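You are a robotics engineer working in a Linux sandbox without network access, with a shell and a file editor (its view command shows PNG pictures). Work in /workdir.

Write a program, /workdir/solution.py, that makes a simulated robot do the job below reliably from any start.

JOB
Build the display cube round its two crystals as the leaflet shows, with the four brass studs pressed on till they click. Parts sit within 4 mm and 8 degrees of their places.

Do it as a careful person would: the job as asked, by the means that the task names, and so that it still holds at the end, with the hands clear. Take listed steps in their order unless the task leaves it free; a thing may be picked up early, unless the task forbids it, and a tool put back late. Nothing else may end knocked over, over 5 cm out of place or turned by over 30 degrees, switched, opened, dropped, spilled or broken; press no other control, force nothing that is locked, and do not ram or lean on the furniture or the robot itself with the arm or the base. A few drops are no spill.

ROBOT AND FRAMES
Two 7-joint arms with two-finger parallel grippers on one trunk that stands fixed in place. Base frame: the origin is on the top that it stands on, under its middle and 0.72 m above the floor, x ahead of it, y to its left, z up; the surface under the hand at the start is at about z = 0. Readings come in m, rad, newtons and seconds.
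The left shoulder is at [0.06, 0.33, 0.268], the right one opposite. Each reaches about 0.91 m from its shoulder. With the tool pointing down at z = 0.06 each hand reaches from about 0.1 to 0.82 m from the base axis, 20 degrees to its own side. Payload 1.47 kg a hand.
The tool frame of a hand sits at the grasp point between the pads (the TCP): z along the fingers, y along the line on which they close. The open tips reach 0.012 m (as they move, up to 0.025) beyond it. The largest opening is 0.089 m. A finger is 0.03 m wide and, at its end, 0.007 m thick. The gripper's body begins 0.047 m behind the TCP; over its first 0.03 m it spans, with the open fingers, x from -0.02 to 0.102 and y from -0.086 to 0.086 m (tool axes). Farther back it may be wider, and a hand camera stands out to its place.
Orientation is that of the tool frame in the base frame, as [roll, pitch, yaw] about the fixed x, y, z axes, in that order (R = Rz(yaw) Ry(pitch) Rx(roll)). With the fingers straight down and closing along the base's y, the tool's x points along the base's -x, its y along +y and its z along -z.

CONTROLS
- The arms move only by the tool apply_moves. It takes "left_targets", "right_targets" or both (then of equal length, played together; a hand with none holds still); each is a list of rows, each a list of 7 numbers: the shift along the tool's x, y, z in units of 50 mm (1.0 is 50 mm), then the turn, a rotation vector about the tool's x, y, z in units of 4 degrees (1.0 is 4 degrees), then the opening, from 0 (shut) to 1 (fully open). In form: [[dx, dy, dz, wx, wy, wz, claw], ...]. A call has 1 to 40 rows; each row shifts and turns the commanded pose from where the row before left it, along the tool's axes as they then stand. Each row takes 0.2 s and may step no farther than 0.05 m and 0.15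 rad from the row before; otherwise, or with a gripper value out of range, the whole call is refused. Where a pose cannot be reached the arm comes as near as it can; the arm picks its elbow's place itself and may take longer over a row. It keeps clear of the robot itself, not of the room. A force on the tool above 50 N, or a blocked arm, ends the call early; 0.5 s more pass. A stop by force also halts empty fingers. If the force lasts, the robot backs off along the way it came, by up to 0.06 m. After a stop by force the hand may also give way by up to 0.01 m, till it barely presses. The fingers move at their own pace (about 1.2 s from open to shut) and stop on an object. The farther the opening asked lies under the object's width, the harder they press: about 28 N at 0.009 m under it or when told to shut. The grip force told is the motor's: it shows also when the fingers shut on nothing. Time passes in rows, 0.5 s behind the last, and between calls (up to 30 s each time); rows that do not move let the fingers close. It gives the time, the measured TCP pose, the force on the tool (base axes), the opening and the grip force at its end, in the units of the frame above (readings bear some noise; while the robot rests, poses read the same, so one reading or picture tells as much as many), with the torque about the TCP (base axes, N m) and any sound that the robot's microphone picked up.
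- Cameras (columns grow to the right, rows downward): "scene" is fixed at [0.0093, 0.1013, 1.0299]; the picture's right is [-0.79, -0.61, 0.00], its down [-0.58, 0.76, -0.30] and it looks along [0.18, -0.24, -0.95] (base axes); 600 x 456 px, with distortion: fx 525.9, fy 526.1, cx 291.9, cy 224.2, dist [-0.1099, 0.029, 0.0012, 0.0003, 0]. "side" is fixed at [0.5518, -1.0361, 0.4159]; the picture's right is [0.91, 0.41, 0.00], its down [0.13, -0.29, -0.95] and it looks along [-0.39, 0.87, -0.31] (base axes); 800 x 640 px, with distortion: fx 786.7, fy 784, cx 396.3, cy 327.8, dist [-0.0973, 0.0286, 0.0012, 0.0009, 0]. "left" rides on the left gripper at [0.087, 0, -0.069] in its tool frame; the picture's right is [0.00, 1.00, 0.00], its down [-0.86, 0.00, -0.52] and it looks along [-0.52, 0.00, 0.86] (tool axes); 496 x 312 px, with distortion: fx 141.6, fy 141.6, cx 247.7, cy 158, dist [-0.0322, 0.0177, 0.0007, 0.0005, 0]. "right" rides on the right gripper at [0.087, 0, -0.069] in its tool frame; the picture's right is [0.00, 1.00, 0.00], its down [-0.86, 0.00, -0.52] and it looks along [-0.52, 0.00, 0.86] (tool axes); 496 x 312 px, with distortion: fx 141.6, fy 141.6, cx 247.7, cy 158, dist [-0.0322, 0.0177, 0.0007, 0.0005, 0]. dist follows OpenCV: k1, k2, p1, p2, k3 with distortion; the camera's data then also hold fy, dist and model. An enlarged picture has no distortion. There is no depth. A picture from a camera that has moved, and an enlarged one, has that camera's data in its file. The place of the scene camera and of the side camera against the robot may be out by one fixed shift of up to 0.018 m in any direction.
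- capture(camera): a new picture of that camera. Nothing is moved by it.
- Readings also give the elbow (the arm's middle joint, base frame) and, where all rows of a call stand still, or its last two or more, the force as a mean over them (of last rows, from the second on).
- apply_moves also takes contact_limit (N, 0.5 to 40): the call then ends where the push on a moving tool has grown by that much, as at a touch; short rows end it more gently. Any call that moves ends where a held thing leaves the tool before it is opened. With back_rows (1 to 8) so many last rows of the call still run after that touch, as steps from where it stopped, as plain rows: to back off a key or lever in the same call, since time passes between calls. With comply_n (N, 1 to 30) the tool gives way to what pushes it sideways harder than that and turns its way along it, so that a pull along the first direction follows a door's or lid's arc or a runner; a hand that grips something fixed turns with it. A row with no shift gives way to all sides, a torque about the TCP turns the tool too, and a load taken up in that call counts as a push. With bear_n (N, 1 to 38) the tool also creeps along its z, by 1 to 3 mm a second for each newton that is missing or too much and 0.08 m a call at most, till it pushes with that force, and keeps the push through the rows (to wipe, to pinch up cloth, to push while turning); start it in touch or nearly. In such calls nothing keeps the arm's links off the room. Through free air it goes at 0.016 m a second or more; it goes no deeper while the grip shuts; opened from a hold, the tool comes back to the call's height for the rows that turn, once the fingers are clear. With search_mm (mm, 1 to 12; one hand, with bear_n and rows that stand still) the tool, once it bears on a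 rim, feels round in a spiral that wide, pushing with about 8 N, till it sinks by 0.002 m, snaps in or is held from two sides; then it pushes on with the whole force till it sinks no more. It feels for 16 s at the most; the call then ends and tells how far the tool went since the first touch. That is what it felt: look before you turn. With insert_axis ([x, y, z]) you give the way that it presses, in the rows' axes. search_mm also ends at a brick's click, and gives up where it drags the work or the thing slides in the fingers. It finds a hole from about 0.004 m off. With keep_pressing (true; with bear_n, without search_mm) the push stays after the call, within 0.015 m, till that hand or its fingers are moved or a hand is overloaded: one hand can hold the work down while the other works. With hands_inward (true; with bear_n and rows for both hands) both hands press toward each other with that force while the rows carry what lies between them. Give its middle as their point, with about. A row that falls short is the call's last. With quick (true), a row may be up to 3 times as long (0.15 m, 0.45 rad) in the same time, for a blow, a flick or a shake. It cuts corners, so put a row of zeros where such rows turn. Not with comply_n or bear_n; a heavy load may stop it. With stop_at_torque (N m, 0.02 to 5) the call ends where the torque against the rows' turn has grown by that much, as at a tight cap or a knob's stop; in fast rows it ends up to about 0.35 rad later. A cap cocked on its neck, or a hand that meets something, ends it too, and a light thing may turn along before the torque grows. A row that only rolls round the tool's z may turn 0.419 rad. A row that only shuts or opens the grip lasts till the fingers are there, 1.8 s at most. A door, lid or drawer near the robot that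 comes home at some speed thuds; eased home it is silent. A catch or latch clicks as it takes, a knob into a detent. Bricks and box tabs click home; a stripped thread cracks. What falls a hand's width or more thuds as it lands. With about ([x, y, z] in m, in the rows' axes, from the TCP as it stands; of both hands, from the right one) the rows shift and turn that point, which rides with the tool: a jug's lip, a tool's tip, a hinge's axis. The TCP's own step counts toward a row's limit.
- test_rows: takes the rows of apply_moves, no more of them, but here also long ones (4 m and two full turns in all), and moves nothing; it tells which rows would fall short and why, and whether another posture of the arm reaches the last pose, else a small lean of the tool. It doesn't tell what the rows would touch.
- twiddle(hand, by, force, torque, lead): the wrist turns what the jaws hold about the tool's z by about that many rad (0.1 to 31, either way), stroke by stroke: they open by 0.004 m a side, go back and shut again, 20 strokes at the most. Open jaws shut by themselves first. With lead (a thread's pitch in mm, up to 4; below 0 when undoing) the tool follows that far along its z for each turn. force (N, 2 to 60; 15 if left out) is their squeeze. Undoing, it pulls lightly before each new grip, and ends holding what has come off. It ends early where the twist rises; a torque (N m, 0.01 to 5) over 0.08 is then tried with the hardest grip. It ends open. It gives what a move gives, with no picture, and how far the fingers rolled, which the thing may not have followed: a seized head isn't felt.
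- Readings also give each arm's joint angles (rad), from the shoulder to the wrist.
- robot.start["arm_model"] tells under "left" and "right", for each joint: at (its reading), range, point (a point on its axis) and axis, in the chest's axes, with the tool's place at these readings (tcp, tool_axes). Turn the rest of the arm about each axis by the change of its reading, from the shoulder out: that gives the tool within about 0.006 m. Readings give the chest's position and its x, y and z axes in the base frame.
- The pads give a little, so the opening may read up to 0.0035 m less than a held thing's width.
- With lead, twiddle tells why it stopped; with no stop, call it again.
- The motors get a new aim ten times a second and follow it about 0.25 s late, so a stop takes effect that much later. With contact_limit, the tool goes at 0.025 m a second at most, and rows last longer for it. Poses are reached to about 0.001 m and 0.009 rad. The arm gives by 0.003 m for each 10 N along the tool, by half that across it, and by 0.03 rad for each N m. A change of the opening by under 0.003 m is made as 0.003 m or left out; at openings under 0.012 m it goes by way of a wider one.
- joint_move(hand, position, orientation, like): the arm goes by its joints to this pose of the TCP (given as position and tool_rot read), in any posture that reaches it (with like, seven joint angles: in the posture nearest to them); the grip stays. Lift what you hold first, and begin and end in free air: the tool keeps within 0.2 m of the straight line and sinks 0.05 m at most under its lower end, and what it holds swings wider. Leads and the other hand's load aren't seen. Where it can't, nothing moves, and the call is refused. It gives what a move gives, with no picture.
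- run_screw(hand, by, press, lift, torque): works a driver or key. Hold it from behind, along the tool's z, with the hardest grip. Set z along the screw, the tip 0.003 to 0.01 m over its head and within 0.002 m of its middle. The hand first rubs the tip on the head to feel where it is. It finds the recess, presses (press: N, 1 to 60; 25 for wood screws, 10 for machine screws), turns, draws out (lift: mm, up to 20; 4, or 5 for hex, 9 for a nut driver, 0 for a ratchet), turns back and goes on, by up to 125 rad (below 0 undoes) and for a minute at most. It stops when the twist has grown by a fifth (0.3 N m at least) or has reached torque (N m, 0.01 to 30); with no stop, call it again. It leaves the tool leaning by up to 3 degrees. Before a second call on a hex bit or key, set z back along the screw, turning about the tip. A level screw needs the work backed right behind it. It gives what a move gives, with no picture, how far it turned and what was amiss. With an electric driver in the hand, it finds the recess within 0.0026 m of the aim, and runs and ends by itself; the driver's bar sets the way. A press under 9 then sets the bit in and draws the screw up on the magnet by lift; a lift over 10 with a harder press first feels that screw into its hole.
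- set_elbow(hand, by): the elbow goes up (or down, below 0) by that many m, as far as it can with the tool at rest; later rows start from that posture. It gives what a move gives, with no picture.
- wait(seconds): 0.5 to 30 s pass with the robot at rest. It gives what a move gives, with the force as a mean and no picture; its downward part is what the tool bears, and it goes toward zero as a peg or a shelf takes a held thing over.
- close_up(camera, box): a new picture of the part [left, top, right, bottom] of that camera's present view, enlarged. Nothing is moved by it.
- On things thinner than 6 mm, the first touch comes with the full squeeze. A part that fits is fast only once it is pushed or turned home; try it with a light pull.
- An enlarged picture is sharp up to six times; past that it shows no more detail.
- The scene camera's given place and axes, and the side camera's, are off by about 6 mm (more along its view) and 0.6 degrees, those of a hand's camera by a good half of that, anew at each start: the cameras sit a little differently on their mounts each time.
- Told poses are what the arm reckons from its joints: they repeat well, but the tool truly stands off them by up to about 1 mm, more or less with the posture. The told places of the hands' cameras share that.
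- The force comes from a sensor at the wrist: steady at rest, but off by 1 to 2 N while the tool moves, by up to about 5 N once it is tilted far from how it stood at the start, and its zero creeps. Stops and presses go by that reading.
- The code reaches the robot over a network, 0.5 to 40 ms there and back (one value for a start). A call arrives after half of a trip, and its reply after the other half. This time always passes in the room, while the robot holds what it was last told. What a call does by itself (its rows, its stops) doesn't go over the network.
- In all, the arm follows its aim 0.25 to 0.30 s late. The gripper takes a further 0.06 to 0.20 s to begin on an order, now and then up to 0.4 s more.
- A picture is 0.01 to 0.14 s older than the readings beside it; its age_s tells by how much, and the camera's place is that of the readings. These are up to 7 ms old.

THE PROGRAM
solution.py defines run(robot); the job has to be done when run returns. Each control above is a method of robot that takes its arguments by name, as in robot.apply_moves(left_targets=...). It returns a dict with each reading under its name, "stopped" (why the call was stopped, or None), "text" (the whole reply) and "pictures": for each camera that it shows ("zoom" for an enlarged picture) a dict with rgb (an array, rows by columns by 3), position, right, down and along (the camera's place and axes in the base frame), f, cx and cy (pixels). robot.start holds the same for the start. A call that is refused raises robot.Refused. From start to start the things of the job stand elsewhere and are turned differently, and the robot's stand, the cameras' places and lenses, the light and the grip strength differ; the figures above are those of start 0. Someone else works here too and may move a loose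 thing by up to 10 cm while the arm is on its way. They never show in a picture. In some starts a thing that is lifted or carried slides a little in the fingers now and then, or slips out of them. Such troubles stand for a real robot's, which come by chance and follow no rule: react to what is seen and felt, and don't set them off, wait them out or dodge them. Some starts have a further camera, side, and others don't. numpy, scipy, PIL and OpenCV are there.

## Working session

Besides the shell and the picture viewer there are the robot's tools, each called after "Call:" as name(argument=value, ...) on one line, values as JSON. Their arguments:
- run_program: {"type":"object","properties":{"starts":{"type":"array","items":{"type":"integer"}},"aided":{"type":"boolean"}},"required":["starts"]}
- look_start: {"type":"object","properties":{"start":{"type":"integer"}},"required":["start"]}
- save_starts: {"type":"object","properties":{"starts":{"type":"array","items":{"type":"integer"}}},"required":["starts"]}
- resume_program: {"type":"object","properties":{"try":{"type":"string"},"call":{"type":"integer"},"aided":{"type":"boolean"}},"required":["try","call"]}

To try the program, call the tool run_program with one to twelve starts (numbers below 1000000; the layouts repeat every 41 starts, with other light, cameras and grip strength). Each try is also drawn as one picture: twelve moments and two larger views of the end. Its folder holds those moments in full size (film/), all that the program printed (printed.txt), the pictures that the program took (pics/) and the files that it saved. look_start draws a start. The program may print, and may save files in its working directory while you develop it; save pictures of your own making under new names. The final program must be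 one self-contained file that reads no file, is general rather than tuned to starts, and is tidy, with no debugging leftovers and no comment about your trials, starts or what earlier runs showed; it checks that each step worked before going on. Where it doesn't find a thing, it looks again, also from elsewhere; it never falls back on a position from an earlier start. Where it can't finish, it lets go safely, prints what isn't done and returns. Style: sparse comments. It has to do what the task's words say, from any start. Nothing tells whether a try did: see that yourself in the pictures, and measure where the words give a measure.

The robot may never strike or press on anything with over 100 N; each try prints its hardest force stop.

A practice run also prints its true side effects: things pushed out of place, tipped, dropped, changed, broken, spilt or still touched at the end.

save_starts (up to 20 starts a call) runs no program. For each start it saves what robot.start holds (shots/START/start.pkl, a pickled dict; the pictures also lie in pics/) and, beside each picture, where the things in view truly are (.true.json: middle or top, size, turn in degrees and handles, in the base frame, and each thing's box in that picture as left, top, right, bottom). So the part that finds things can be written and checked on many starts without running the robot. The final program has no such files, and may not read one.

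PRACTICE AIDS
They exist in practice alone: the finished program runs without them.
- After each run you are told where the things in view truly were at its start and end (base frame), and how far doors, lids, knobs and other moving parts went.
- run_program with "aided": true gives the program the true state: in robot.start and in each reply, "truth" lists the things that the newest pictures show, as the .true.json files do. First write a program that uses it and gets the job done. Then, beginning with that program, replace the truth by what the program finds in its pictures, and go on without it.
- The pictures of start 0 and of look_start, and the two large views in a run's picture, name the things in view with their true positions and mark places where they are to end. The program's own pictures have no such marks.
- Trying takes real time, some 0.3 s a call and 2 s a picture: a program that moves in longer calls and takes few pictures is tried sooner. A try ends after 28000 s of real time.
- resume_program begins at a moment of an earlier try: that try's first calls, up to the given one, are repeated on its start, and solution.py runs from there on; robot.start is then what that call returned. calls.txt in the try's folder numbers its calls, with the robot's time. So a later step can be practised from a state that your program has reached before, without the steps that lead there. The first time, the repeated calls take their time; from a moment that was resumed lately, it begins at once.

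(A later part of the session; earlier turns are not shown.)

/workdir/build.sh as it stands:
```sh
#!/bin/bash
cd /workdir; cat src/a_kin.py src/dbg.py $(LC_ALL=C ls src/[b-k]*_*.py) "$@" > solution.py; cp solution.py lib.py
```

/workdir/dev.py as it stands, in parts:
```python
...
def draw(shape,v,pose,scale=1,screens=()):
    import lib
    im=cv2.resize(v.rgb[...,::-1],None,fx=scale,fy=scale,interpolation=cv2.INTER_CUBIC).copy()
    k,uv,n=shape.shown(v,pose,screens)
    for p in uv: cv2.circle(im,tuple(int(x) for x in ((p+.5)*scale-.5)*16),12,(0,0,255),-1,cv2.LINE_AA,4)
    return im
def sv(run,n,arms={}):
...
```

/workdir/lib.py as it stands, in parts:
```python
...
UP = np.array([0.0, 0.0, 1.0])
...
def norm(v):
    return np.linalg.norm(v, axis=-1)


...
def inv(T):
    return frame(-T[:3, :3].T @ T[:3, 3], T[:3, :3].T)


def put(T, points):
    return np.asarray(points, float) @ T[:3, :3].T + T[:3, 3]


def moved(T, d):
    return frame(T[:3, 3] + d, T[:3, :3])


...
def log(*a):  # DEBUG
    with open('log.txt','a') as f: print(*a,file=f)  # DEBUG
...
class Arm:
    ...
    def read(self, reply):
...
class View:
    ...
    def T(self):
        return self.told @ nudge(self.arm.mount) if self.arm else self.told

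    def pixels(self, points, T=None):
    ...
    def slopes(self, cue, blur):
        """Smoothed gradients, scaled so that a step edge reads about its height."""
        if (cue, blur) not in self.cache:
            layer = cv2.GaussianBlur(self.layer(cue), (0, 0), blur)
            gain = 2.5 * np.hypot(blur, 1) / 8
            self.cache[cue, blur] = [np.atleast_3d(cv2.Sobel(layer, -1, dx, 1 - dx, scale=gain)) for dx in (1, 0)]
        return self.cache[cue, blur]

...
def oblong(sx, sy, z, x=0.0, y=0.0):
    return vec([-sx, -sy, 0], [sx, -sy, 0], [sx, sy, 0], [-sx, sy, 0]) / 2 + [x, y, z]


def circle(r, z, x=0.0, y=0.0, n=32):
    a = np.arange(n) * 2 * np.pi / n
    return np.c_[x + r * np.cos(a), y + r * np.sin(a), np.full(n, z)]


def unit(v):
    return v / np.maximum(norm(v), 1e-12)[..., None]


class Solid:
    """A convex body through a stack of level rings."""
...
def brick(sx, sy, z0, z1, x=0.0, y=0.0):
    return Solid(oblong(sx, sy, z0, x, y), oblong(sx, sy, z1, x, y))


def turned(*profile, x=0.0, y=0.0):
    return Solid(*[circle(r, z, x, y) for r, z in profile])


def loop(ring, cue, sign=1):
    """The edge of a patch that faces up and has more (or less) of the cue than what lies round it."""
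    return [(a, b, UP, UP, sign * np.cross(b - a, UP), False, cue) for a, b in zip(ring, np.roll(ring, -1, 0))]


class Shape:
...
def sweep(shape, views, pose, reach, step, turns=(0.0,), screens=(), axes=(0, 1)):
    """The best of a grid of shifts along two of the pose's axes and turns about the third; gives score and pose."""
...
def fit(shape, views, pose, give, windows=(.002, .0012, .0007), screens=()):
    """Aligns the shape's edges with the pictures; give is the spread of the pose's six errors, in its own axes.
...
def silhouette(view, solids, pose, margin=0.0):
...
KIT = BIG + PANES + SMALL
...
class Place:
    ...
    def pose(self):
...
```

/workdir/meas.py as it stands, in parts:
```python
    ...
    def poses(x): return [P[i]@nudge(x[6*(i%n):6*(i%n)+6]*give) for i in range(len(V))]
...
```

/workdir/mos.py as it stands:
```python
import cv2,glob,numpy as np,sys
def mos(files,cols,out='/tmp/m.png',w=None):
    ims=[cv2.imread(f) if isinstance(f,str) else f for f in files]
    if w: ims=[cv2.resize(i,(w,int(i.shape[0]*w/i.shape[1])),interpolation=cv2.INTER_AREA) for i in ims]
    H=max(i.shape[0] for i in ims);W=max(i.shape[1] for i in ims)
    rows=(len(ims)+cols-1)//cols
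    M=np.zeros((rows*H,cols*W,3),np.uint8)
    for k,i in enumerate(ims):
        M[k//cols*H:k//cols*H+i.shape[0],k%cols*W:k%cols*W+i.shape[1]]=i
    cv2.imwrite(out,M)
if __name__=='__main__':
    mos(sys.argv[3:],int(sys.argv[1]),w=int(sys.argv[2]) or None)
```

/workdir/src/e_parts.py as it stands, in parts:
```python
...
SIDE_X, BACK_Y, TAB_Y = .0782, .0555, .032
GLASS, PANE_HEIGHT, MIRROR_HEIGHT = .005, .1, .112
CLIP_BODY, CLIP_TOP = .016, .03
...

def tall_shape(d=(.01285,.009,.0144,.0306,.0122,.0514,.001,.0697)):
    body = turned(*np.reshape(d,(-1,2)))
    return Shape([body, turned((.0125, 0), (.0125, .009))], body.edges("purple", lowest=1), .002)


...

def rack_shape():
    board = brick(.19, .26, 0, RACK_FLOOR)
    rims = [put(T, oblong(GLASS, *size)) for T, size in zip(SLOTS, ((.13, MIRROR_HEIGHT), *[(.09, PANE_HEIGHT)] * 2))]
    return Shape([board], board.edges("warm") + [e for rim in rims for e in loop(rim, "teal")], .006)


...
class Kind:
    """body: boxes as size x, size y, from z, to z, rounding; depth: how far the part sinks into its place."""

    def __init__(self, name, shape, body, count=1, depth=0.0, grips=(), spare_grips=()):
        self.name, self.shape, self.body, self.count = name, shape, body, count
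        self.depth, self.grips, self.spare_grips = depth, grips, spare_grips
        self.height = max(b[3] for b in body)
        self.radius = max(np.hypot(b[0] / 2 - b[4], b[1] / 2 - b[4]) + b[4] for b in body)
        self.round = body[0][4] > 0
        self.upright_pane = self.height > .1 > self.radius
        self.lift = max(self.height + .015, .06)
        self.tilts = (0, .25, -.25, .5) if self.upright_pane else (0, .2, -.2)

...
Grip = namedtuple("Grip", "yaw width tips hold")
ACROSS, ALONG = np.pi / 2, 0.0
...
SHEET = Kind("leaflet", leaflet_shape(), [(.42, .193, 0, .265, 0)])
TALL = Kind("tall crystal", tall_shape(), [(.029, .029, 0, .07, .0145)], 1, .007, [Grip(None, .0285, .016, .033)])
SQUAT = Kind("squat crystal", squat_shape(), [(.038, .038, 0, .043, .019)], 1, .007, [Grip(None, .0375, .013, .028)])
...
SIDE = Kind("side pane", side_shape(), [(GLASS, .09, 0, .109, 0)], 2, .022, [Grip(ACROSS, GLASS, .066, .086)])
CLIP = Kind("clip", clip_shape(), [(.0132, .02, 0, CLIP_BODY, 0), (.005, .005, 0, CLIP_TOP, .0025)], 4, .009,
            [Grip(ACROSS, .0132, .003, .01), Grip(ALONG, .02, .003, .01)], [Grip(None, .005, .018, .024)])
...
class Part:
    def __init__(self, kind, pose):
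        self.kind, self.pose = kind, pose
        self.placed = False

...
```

View /tmp/m.png

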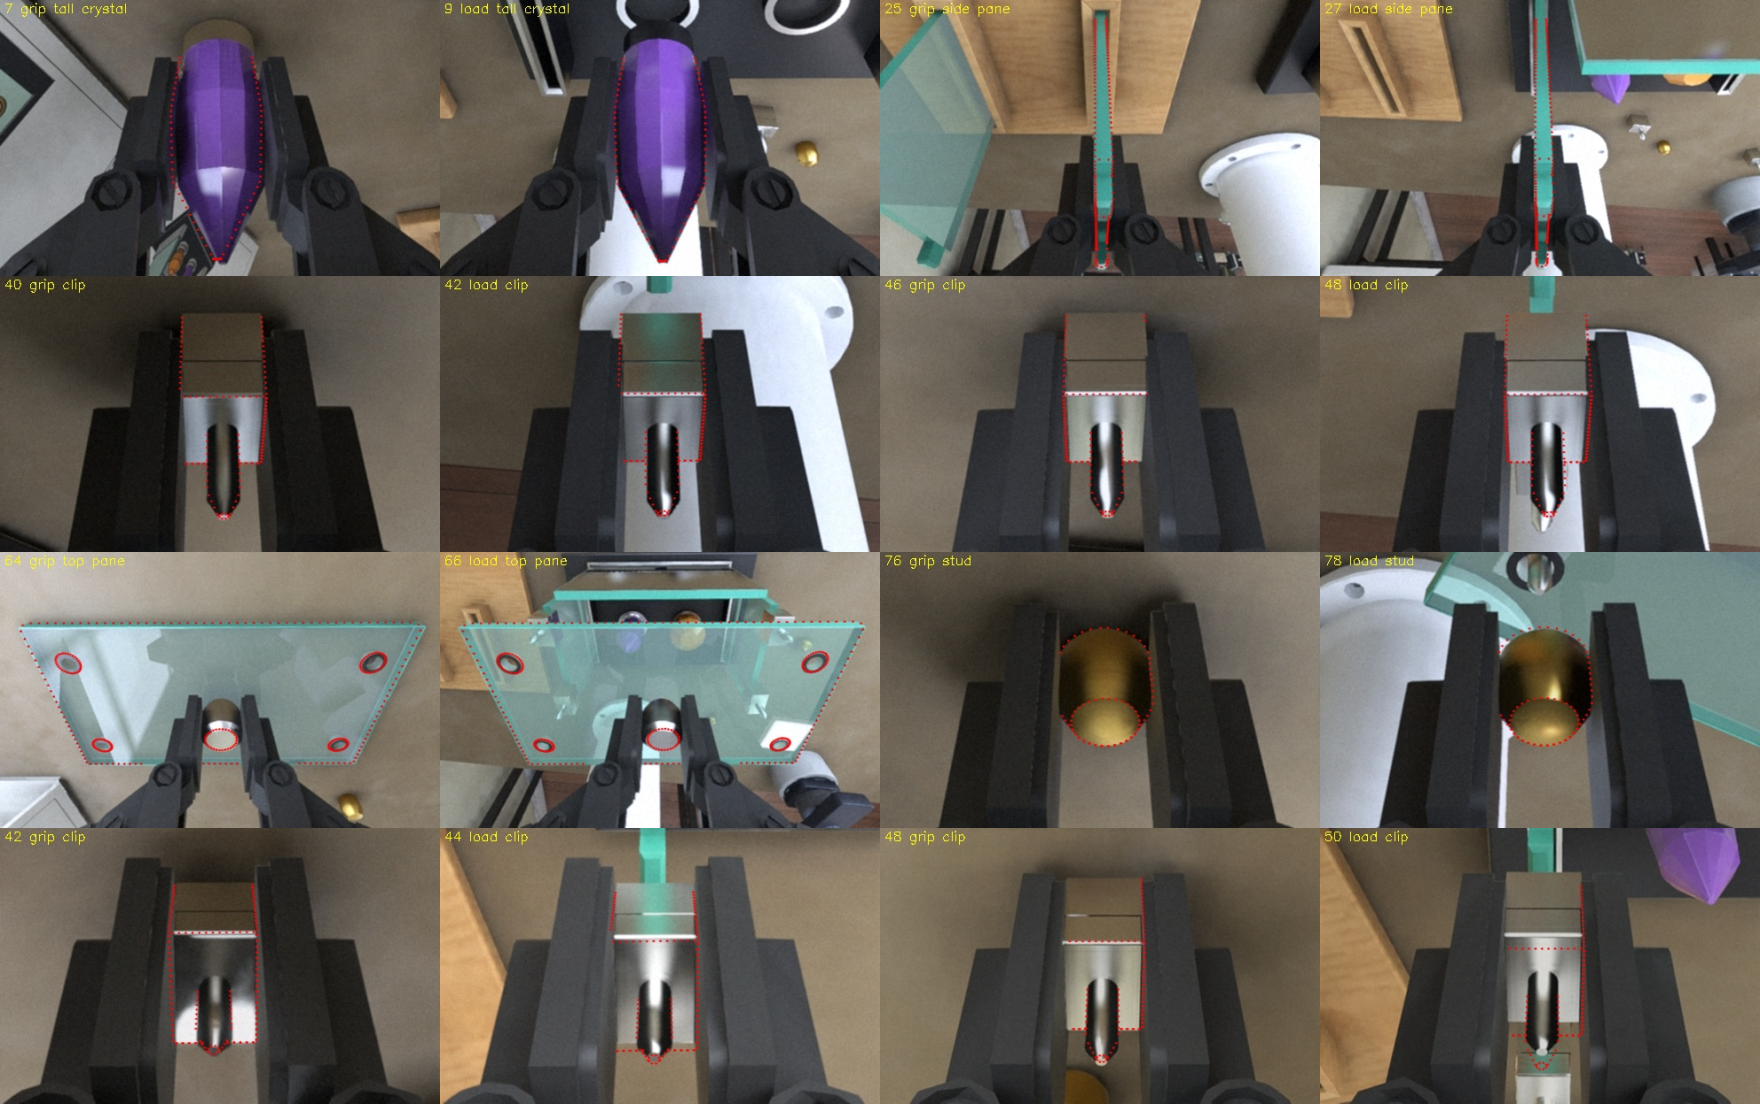

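```bash
cd /workdir; python3 - <<'EOF'
s=open('src/e_parts.py').read()
a=s.index('def tall_shape'); b=s.index('def rack_shape')
s=s[:a]+'''def crystal_shape(cue, *profile):
    body = turned(*profile)
    return Shape([body, turned((.0125, 0), (.0125, .009))], body.edges(cue, lowest=1), .002)


def stud_shape():
    body = turned((.00615, 0), (.008, .0021), (.008, .011), (.0055, .0157))
    return Shape([body], body.edges("warm") + loop(body.rings[-1], "any"), .0012)


def clip_shape():
    body = brick(.0132, .02, 0, CLIP_BODY)
    pin = turned((.0025, CLIP_BODY), (.0025, .026), (.0008, CLIP_TOP))
    return Shape([body, pin], body.edges("any", lowest=1) + loop(body.rings[1], "any") + pin.edges("any", lowest=3)
                 + loop(circle(.0008, CLIP_TOP, n=8), "any"), .001)


def pane_shape(length, height, tabs_at=(), free=False):
    """A pane that stands in a slot, or one that hangs free and shows its foot."""
    tabs = [Solid(oblong(GLASS, .012, height, y=y), oblong(GLASS, .012, .1076, y=y), oblong(.003, .01, .1088, y=y))
            for y in tabs_at]
    pane = brick(GLASS, length, 0 if free else .024, height)
    edges = [e for tab in tabs for e in tab.edges("teal", lowest=1)] + loop(pane.rings[1], "teal")
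    edges += pane.edges("teal", lowest=2) + (pane.edges("teal")[:4] if free else [])
    solids, clear = (tabs, [pane]) if tabs else ([pane], [])
    return Shape(solids, edges, *((.008, clear, 10) if free else (.002, clear)))


def top_shape():
    pane, knob = brick(.188, .104, 0, GLASS), turned((.008, GLASS), (.01, .01), (.01, .025), (.008, .027))
    edges = pane.edges("teal") + loop(knob.rings[-1], "any")
    edges += [e for x in (-.078, .078) for y in (-TAB_Y, TAB_Y) for e in loop(circle(.0061, GLASS, x, y), "bright", -1)]
    return Shape([knob], edges, .004, [pane])


'''+s[b:]
s=s.replace('''    def __init__(self, name, shape, body, count=1, depth=0.0, grips=(), spare_grips=()):
        self.name, self.shape, self.body, self.count = name, shape, body, count
''','''    def __init__(self, name, shape, body, count=1, depth=0.0, grips=(), spare_grips=(), held=None):
        self.name, self.shape, self.held, self.body, self.count = name, shape, held or shape, body, count
''')
a=s.index('TALL = Kind'); b=s.index('CLIP = Kind')
s=s[:a]+'''TALL = Kind("tall crystal", crystal_shape("purple", (.01285, .009), (.0144, .0306), (.0122, .0514), (.001, .0697)),
            [(.029, .029, 0, .07, .0145)], 1, .007, [Grip(None, .0285, .016, .033)])
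SQUAT = Kind("squat crystal", crystal_shape("warm", (.012, .0093), (.0188, .0212), (.0187, .0315), (.009, .0426)),
             [(.038, .038, 0, .043, .019)], 1, .007, [Grip(None, .0375, .013, .028)])
MIRROR = Kind("mirror", pane_shape(.13, MIRROR_HEIGHT), [(GLASS, .13, 0, MIRROR_HEIGHT, 0)], 1, .022,
              [Grip(ACROSS, GLASS, .076, .096)], held=pane_shape(.13, MIRROR_HEIGHT, free=True))
SIDE = Kind("side pane", pane_shape(.09, PANE_HEIGHT, (-TAB_Y, TAB_Y)), [(GLASS, .09, 0, .109, 0)], 2, .022,
            [Grip(ACROSS, GLASS, .066, .086)], held=pane_shape(.09, PANE_HEIGHT, (-TAB_Y, TAB_Y), free=True))
'''+s[b:]
open('src/e_parts.py','w').write(s)
EOF
./build.sh; cat > ld.py <<'EOF'
from off import *
import re,os
from mos import mos
K={k.name.replace(' ','_'):k for k in KIT}
def seek(kind,view,pose,side,foot):
    give=np.full(6,1e-5); give[[side,1-side,2]]=.0004,.003 if foot else 1e-5,.003
    if foot: give[4]=.006
    w=(.0012,.0008,.0006)
    a=fit(kind.held,[view],pose,give,w)
    sc,p=sweep(kind.held,[view],moved(pose,-.003*UP),(.005*foot,.006),.0005,axes=(1-side,2))
    b=fit(kind.held,[view],p,give,w)
    return a,b
ims=[]
for run in sys.argv[1:]:
    L=[l for l in open(f'runs/{run}/log.txt') if l.startswith('  load')]
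    for f,l in zip(sorted(glob.glob(f'runs/{run}/s*_load_*.jpg')),L):
        n=int(os.path.basename(f)[1:4]); kind=K[f.split('_load_')[1][:-4]]; v=sv(run,n); pose=v.poses[0]
        side=int(np.argmax(np.abs(v.tool[:3,1]@pose[:3,:2])))
        a,b=seek(kind,v,pose,side,kind.upright_pane)
        print(run[4:],n,kind.name[:5],*['%s %.2f'%(((inv(pose)@p)[:3,3]*1e3).round(1),q) for p,q in (a,b)],l[l.index('TRUE'):].strip())
        if kind.upright_pane: ims.append(draw(kind.held,v,b[0],2)[:,396:596])
mos(ims[:9],9)
EOF
python3 ld.py 015_start4 015_start3 015_start5 015_start6
```

```text
start4 9 tall  [-0.1  0.  -0. ] 0.42 [-0.1  0.  -0. ] 0.42 TRUE[-0.5 -1.6  0.5] t0
start4 15 squat [-0.2 -0.  -0. ] 0.62 [-0.3  0.  -1.7] 0.48 TRUE[-0.  -1.8 -0.1] t0
start4 21 mirro [-0.1  0.9  1. ] 0.71 [-0.1  0.9  1. ] 0.71 TRUE[ 0.5 -0.3 -0.7] t0
start4 27 side  [ 0.  -0.8  0.9] 0.53 [-0.1  4.6 -0.5] 0.52 TRUE[-0.6  0.3 -0.4] t0
start4 33 side  [0.2 2.8 1.3] 0.48 [0.2 2.9 1.4] 0.48 TRUE[0.1 1.3 0.1] t0
start4 38 clip [ 0.1 -0.   1.6] 0.59 [0.1 0.  1.5] 0.59 TRUE[0.1 0.1 0.3] t0
start4 42 clip [-0.3  0.  -0.2] 0.57 [-0.3 -0.  -0.2] 0.57 TRUE[0.5 1.2 0.5] t0
start4 48 clip [ 0.3 -0.   0. ] 0.58 [ 0.3  0.  -0.6] 0.50 TRUE[0.2 1.2 0. ] t0
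start4 54 clip [-0.1  0.  -0.5] 0.88 [-0.1  0.  -0.5] 0.89 TRUE[ 1.2 -1.  -0.3] t0
start4 60 clip [ 0.3 -0.  -0.2] 0.53 [ 0.3 -0.  -0.2] 0.53 TRUE[ 0.6  1.4 -0.3] t0
start4 66 top p [ 0.3 -0.   1. ] 0.87 [ 0.3 -0.   1. ] 0.86 TRUE[ 0.5 -0.4  0.2] t0
start4 74 stud [-0.2 -0.  -1.5] 0.59 [-0.2  0.  -1.5] 0.59 TRUE[ 0.4 -0.  -0.3] t0
start4 78 stud [-0.1  0.   0.1] 0.56 [-0.1  0.   0.1] 0.56 TRUE[-0.6  0.7 -0.2] t0
start4 85 stud [ 0.  -0.   0.2] 0.45 [0.  0.  0.2] 0.45 TRUE[0.4 0.8 0. ] t0
start4 92 stud [ 0.5  0.  -0.5] 0.68 [ 0.5 -0.  -0.5] 0.68 TRUE[-0.2 -0.8 -0.4] t0
start4 99 stud [ 0.3  0.  -0.4] 0.74 [ 0.3  0.  -0.4] 0.72 TRUE[-0.4  0.2 -0.3] t0
start3 14 tall  [ 0.   0.  -0.1] 0.40 [-0.1  0.  -0.7] 0.46 TRUE[ 0.1 -1.3  0.2] t0
start3 20 squat [ 0.  -0.   0.9] 0.47 [0.  0.  0.9] 0.47 TRUE[ 0.2  0.3 -0.5] t0
start3 26 mirro [0.  0.6 0.3] 0.64 [-0.   1.5  2.6] 0.77 TRUE[-1.2  0.7 -0. ] t0
start3 32 side  [-0.   0.1  0.1] 0.33 [0.  5.7 0.1] 0.41 TRUE[-0.1 -1.4  0. ] t0
start3 38 side  [ 0.1 -0.8  0.4] 0.42 [ 0.   4.7 -2.3] 0.43 TRUE[ 0.  -0.4 -0.2] t0
start3 44 clip [ 0.   0.  -0.6] 0.56 [-0.  -0.  -1.8] 0.60 TRUE[-0.1 -0.1 -0.7] t2
start3 50 clip [ 0.5 -0.  -1.3] 0.41 [ 0.4 -0.  -3.6] 0.54 TRUE[ 0.1 -0.8 -1.5] t0
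start3 56 clip [-0.3 -0.  -9.6] 0.52 [ 0.1 -0.  -3.3] 0.72 TRUE[-0.8 -0.7 -3.2] t0
start3 58 clip [-0.4  0.  -7.7] 0.50 [-0.1 -0.  -3.6] 0.78 TRUE[-0.4 -0.2 -2.9] t0
start3 60 clip [-0.3  0.  -2.7] 0.73 [-0.3 -0.  -3. ] 0.76 TRUE[-0.4 -0.3 -2.9] t1
start5 14 tall  [-0.  -0.   0.1] 0.29 [-0.2  0.  -1.5] 0.41 TRUE[-0.4 -1.4 -0.5] t0
start5 20 squat [ 0.1 -0.  -0.2] 0.47 [ 0.1  0.  -0.2] 0.47 TRUE[ 0.6 -1.7  0.4] t1
start5 26 mirro [-0.1  0.3  0.3] 0.65 [-0.1  1.3  0.6] 0.70 TRUE[ 0.5  0.8 -0.1] t0
start5 32 side  [ 0.1  0.1 -0.8] 0.31 [ 0.1 -0.7 -1. ] 0.32 TRUE[-0.7 -0.1 -0. ] t0
start5 40 side  [-0.2 -0.  -0.9] 0.38 [-0.1  3.1  1.6] 0.24 TRUE[-0.4  1.5 -0.4] t0
start5 42 side  [-0.3 -0.2 -1.5] 0.44 [-0.3  3.8  0. ] 0.47 TRUE[-0.1  3.3  1.6] t8
start5 44 side  [-0.4 -0.7 -0.6] 0.26 [-0.3  2.5 -3.5] 0.32 TRUE[-0.7  3.7  3.9] t15
start6 15 tall  [-0.1  0.  -0.1] 0.66 [-0.1  0.  -0.1] 0.66 TRUE[ 1.6 -2.4 -0.2] t0
start6 21 squat [ 0.  -0.  -0.5] 0.39 [ 0.   0.  -0.5] 0.36 TRUE[ 1.3 -0.2 -0.3] t0
start6 27 mirro [ 0.  -1.3  1.2] 0.71 [ 0.  -1.5  1.7] 0.67 TRUE[ 2.   0.9 -0.3] t0
start6 33 side  [-0.1  1.2 -0.3] 0.36 [ 0.2  2.3 -9.2] 0.52 TRUE[-1.6  1.3  0.7] t0
start6 40 side  [0.1 1.3 1.1] 0.36 [0.1 1.6 2.1] 0.44 TRUE[-1.5  1.1  0.4] t0
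start6 45 clip [-0.5  0.  -0.1] 0.31 [-0.3 -0.  -7.6] 0.50 TRUE[-0.4  0.1  0.8] t0
start6 49 clip [-0.2  0.  -0.1] 0.62 [-0.2  0.  -1. ] 0.57 TRUE[-1.   2.6  0.1] t0
start6 55 clip [ 0.3  0.  -0.2] 0.61 [-0.   0.  -6.9] 0.67 TRUE[ 1.3 -2.4 -0.7] t0
start6 61 clip [ 0.3 -0.   0.9] 0.69 [ 0.3 -0.   0.9] 0.70 TRUE[ 3.2 -0.7  0.2] t0
```

View /tmp/m.png

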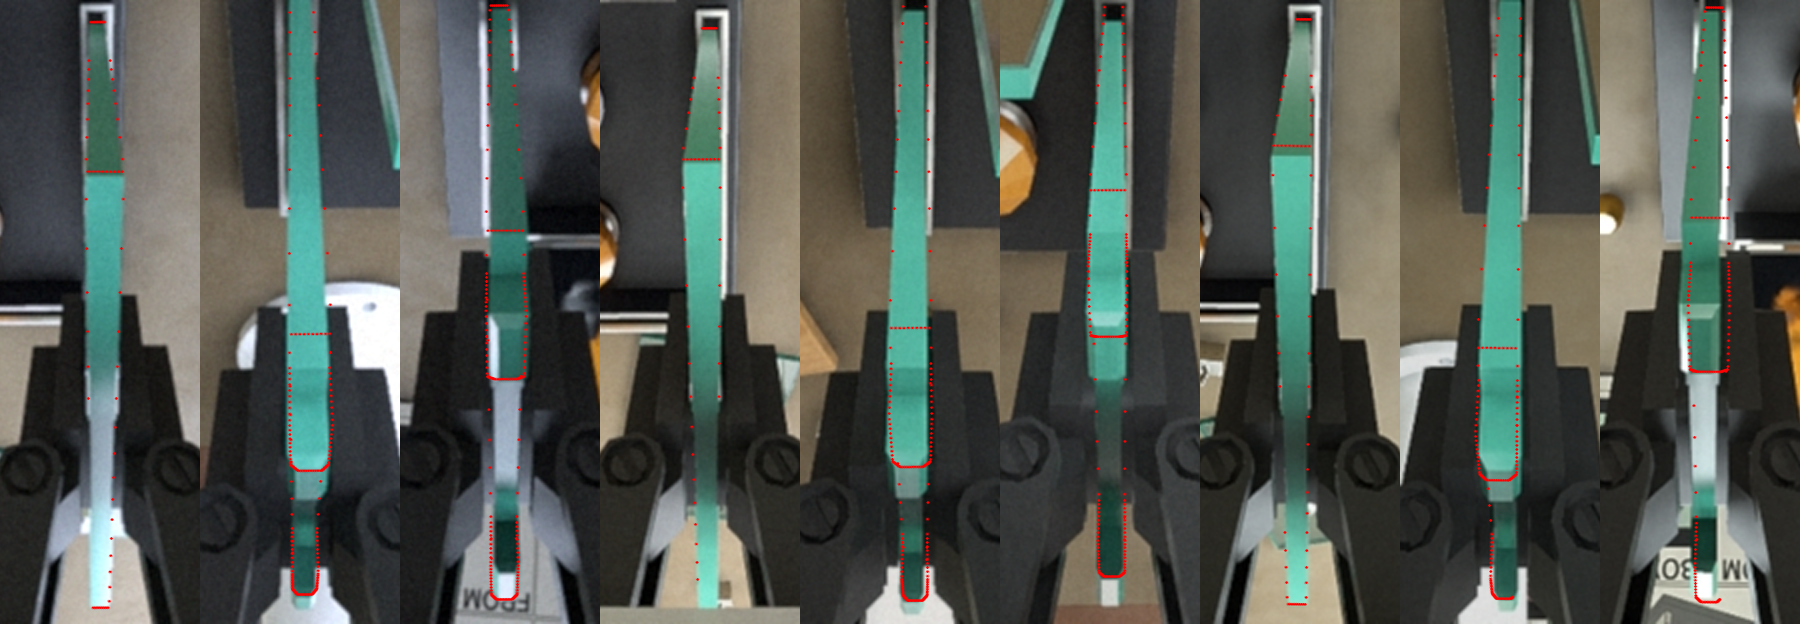

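```bash
cd /workdir; cat > ld.py <<'EOF'
from off import *
import re,os
K={k.name.replace(' ','_'):k for k in KIT}
def slid(shape,before,after,pose,sink):
    """pose: at the time of before"""
    mask=silhouette(before,shape.solids,pose,.0008)
    v,u=np.nonzero(mask); 
    eye=before.T[:3,3]; top=put(pose,shape.solids[0].rings.reshape(-1,3).mean(0))
    rays=before.rays(np.c_[u,v]); pts=eye+rays*((top[2]-eye[2])/rays[:,2]).clip(0,1.3*norm(top-eye))[:,None]
    e=[np.sqrt(norm(x.slopes('any',1.5)[1])) for x in (before,after)]
    ref=e[0][v,u]; ref=unit(ref-ref.mean())
    S=np.arange(-.004,.0121,.00025); sc=[]
    for s in S:
        uv=before.pixels(pts+s*sink).round().astype(int).clip(0,before.size.astype(int)-1)
        x=e[1][uv[:,1],uv[:,0]]; sc.append(ref@unit(x-x.mean()))
    sc=np.array(sc); k=sc.argmax()
    return S[k]*1e3,sc[k],sc[16],sc[np.abs(S-S[k])>.002].max()
for run in sys.argv[1:]:
    L=[l for l in open(f'runs/{run}/log.txt') if l.startswith('  load')]; out=[]
    for f in sorted(glob.glob(f'runs/{run}/s*_*.jpg')):
        n=int(os.path.basename(f)[1:4])
        if '_grip_' in f: g=sv(run,n)
        if '_load_' in f:
            l=L.pop(0); kind=K[f.split('_load_')[1][:-4]]; v=sv(run,n)
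            r=slid(kind.shape,g,v,g.poses[0],-UP)
            out.append('%s %.1f (%.2f %.2f %.2f) T%s'%(kind.name[:2],*r,l[l.index('TRUE'):].split(']')[0].split()[-1]))
    print(run,' | '.join(out))
EOF
python3 ld.py 015_start4 015_start3 015_start5 015_start6 015_start0 015_start8
```

```text
015_start4 ta 0.0 (0.60 0.60 0.23) T0.5 | sq 0.0 (0.67 0.67 0.33) T-0.1 | mi -0.2 (0.65 0.65 0.51) T-0.7 | si 0.0 (0.86 0.86 0.18) T-0.4 | si 0.0 (0.73 0.73 0.16) T0.1 | cl 2.8 (0.78 0.76 0.77) T0.3 | cl 0.3 (0.70 0.69 0.06) T0.5 | cl 0.0 (0.79 0.79 0.27) T0. | cl 0.0 (0.86 0.86 0.10) T-0.3 | cl 0.0 (0.80 0.80 0.17) T-0.3 | to -0.2 (0.77 0.77 0.35) T0.2 | st 0.3 (0.59 0.58 0.42) T-0.3 | st 0.0 (0.67 0.67 0.12) T-0.2 | st 0.0 (0.54 0.54 0.31) T0. | st 0.0 (0.59 0.59 0.19) T-0.4 | st 0.0 (0.51 0.51 0.19) T-0.3
015_start3 ta 0.0 (0.60 0.60 0.39) T0.2 | sq 0.0 (0.75 0.75 0.30) T-0.5 | mi -0.2 (0.53 0.53 0.43) T-0. | si 0.0 (0.84 0.84 0.33) T0. | si 0.0 (0.82 0.82 0.11) T-0.2 | cl -0.7 (0.60 0.47 0.19) T-0.7 | cl 2.0 (0.82 -0.03 0.12) T-1.5 | cl 3.3 (0.79 -0.14 0.21) T-3.2 | cl 3.3 (0.79 -0.14 0.21) T-2.9 | cl 3.3 (0.78 -0.14 0.18) T-2.9
015_start5 ta 0.0 (0.73 0.73 0.21) T-0.5 | sq 0.0 (0.71 0.71 0.16) T0.4 | mi -0.5 (0.72 0.71 0.61) T-0.1 | si 0.0 (0.83 0.83 0.12) T-0. | si 0.0 (0.66 0.66 0.10) T-0.4 | si 0.0 (0.26 0.26 0.04) T1.6 | si 0.3 (0.12 0.10 -0.04) T3.9
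015_start6 ta 0.0 (0.75 0.75 0.24) T-0.2 | sq 0.0 (0.87 0.87 0.28) T-0.3 | mi -0.2 (0.61 0.61 0.54) T-0.3 | si 0.0 (0.55 0.55 0.10) T0.7 | si 0.0 (0.76 0.76 0.14) T0.4 | cl 0.0 (0.81 0.81 0.30) T0.8 | cl 0.0 (0.87 0.87 0.14) T0.1 | cl 0.0 (0.83 0.83 0.29) T-0.7 | cl 0.3 (0.79 0.77 0.12) T0.2
015_start0 ta 0.0 (0.82 0.82 0.26) T0.5 | sq 0.0 (0.74 0.74 0.19) T-0.4 | mi -0.2 (0.49 0.49 0.39) T0.4 | si 0.0 (0.72 0.72 0.21) T-0. | si 0.0 (0.63 0.63 0.22) T0.2 | cl -0.2 (0.85 0.85 0.69) T0.6 | cl 0.0 (0.82 0.82 0.20) T-0.1 | cl 0.0 (0.82 0.82 0.35) T0.1 | cl 0.3 (0.80 0.79 0.07) T0.6 | cl 0.3 (0.82 0.81 0.35) T-0.2 | cl 0.0 (0.76 0.76 0.18) T-0. | cl 0.0 (0.74 0.74 0.14) T-0.2 | to -0.2 (0.80 0.80 0.38) T-0.2 | st 0.0 (0.67 0.67 0.14) T0.
015_start8 ta 0.0 (0.72 0.72 0.33) T0.1 | sq 0.0 (0.88 0.88 0.16) T0.1 | mi -0.2 (0.42 0.42 0.36) T-0.2 | si 0.0 (0.86 0.86 0.17) T0.1 | si 0.0 (0.84 0.84 0.20) T-0.1 | cl 0.0 (0.78 0.78 0.22) T0.8 | cl 0.0 (0.88 0.88 0.20) T-0.1 | cl 0.0 (0.76 0.76 0.12) T0.1 | cl 0.0 (0.75 0.75 0.28) T0.4 | cl 0.0 (0.77 0.77 0.25) T-0.2 | to -0.2 (0.78 0.78 0.34) T0.1 | st 0.0 (0.70 0.70 0.10) T-0.2 | st 0.0 (0.80 0.80 0.31) T-0.4 | st 0.0 (0.44 0.44 0.25) T0.5
```

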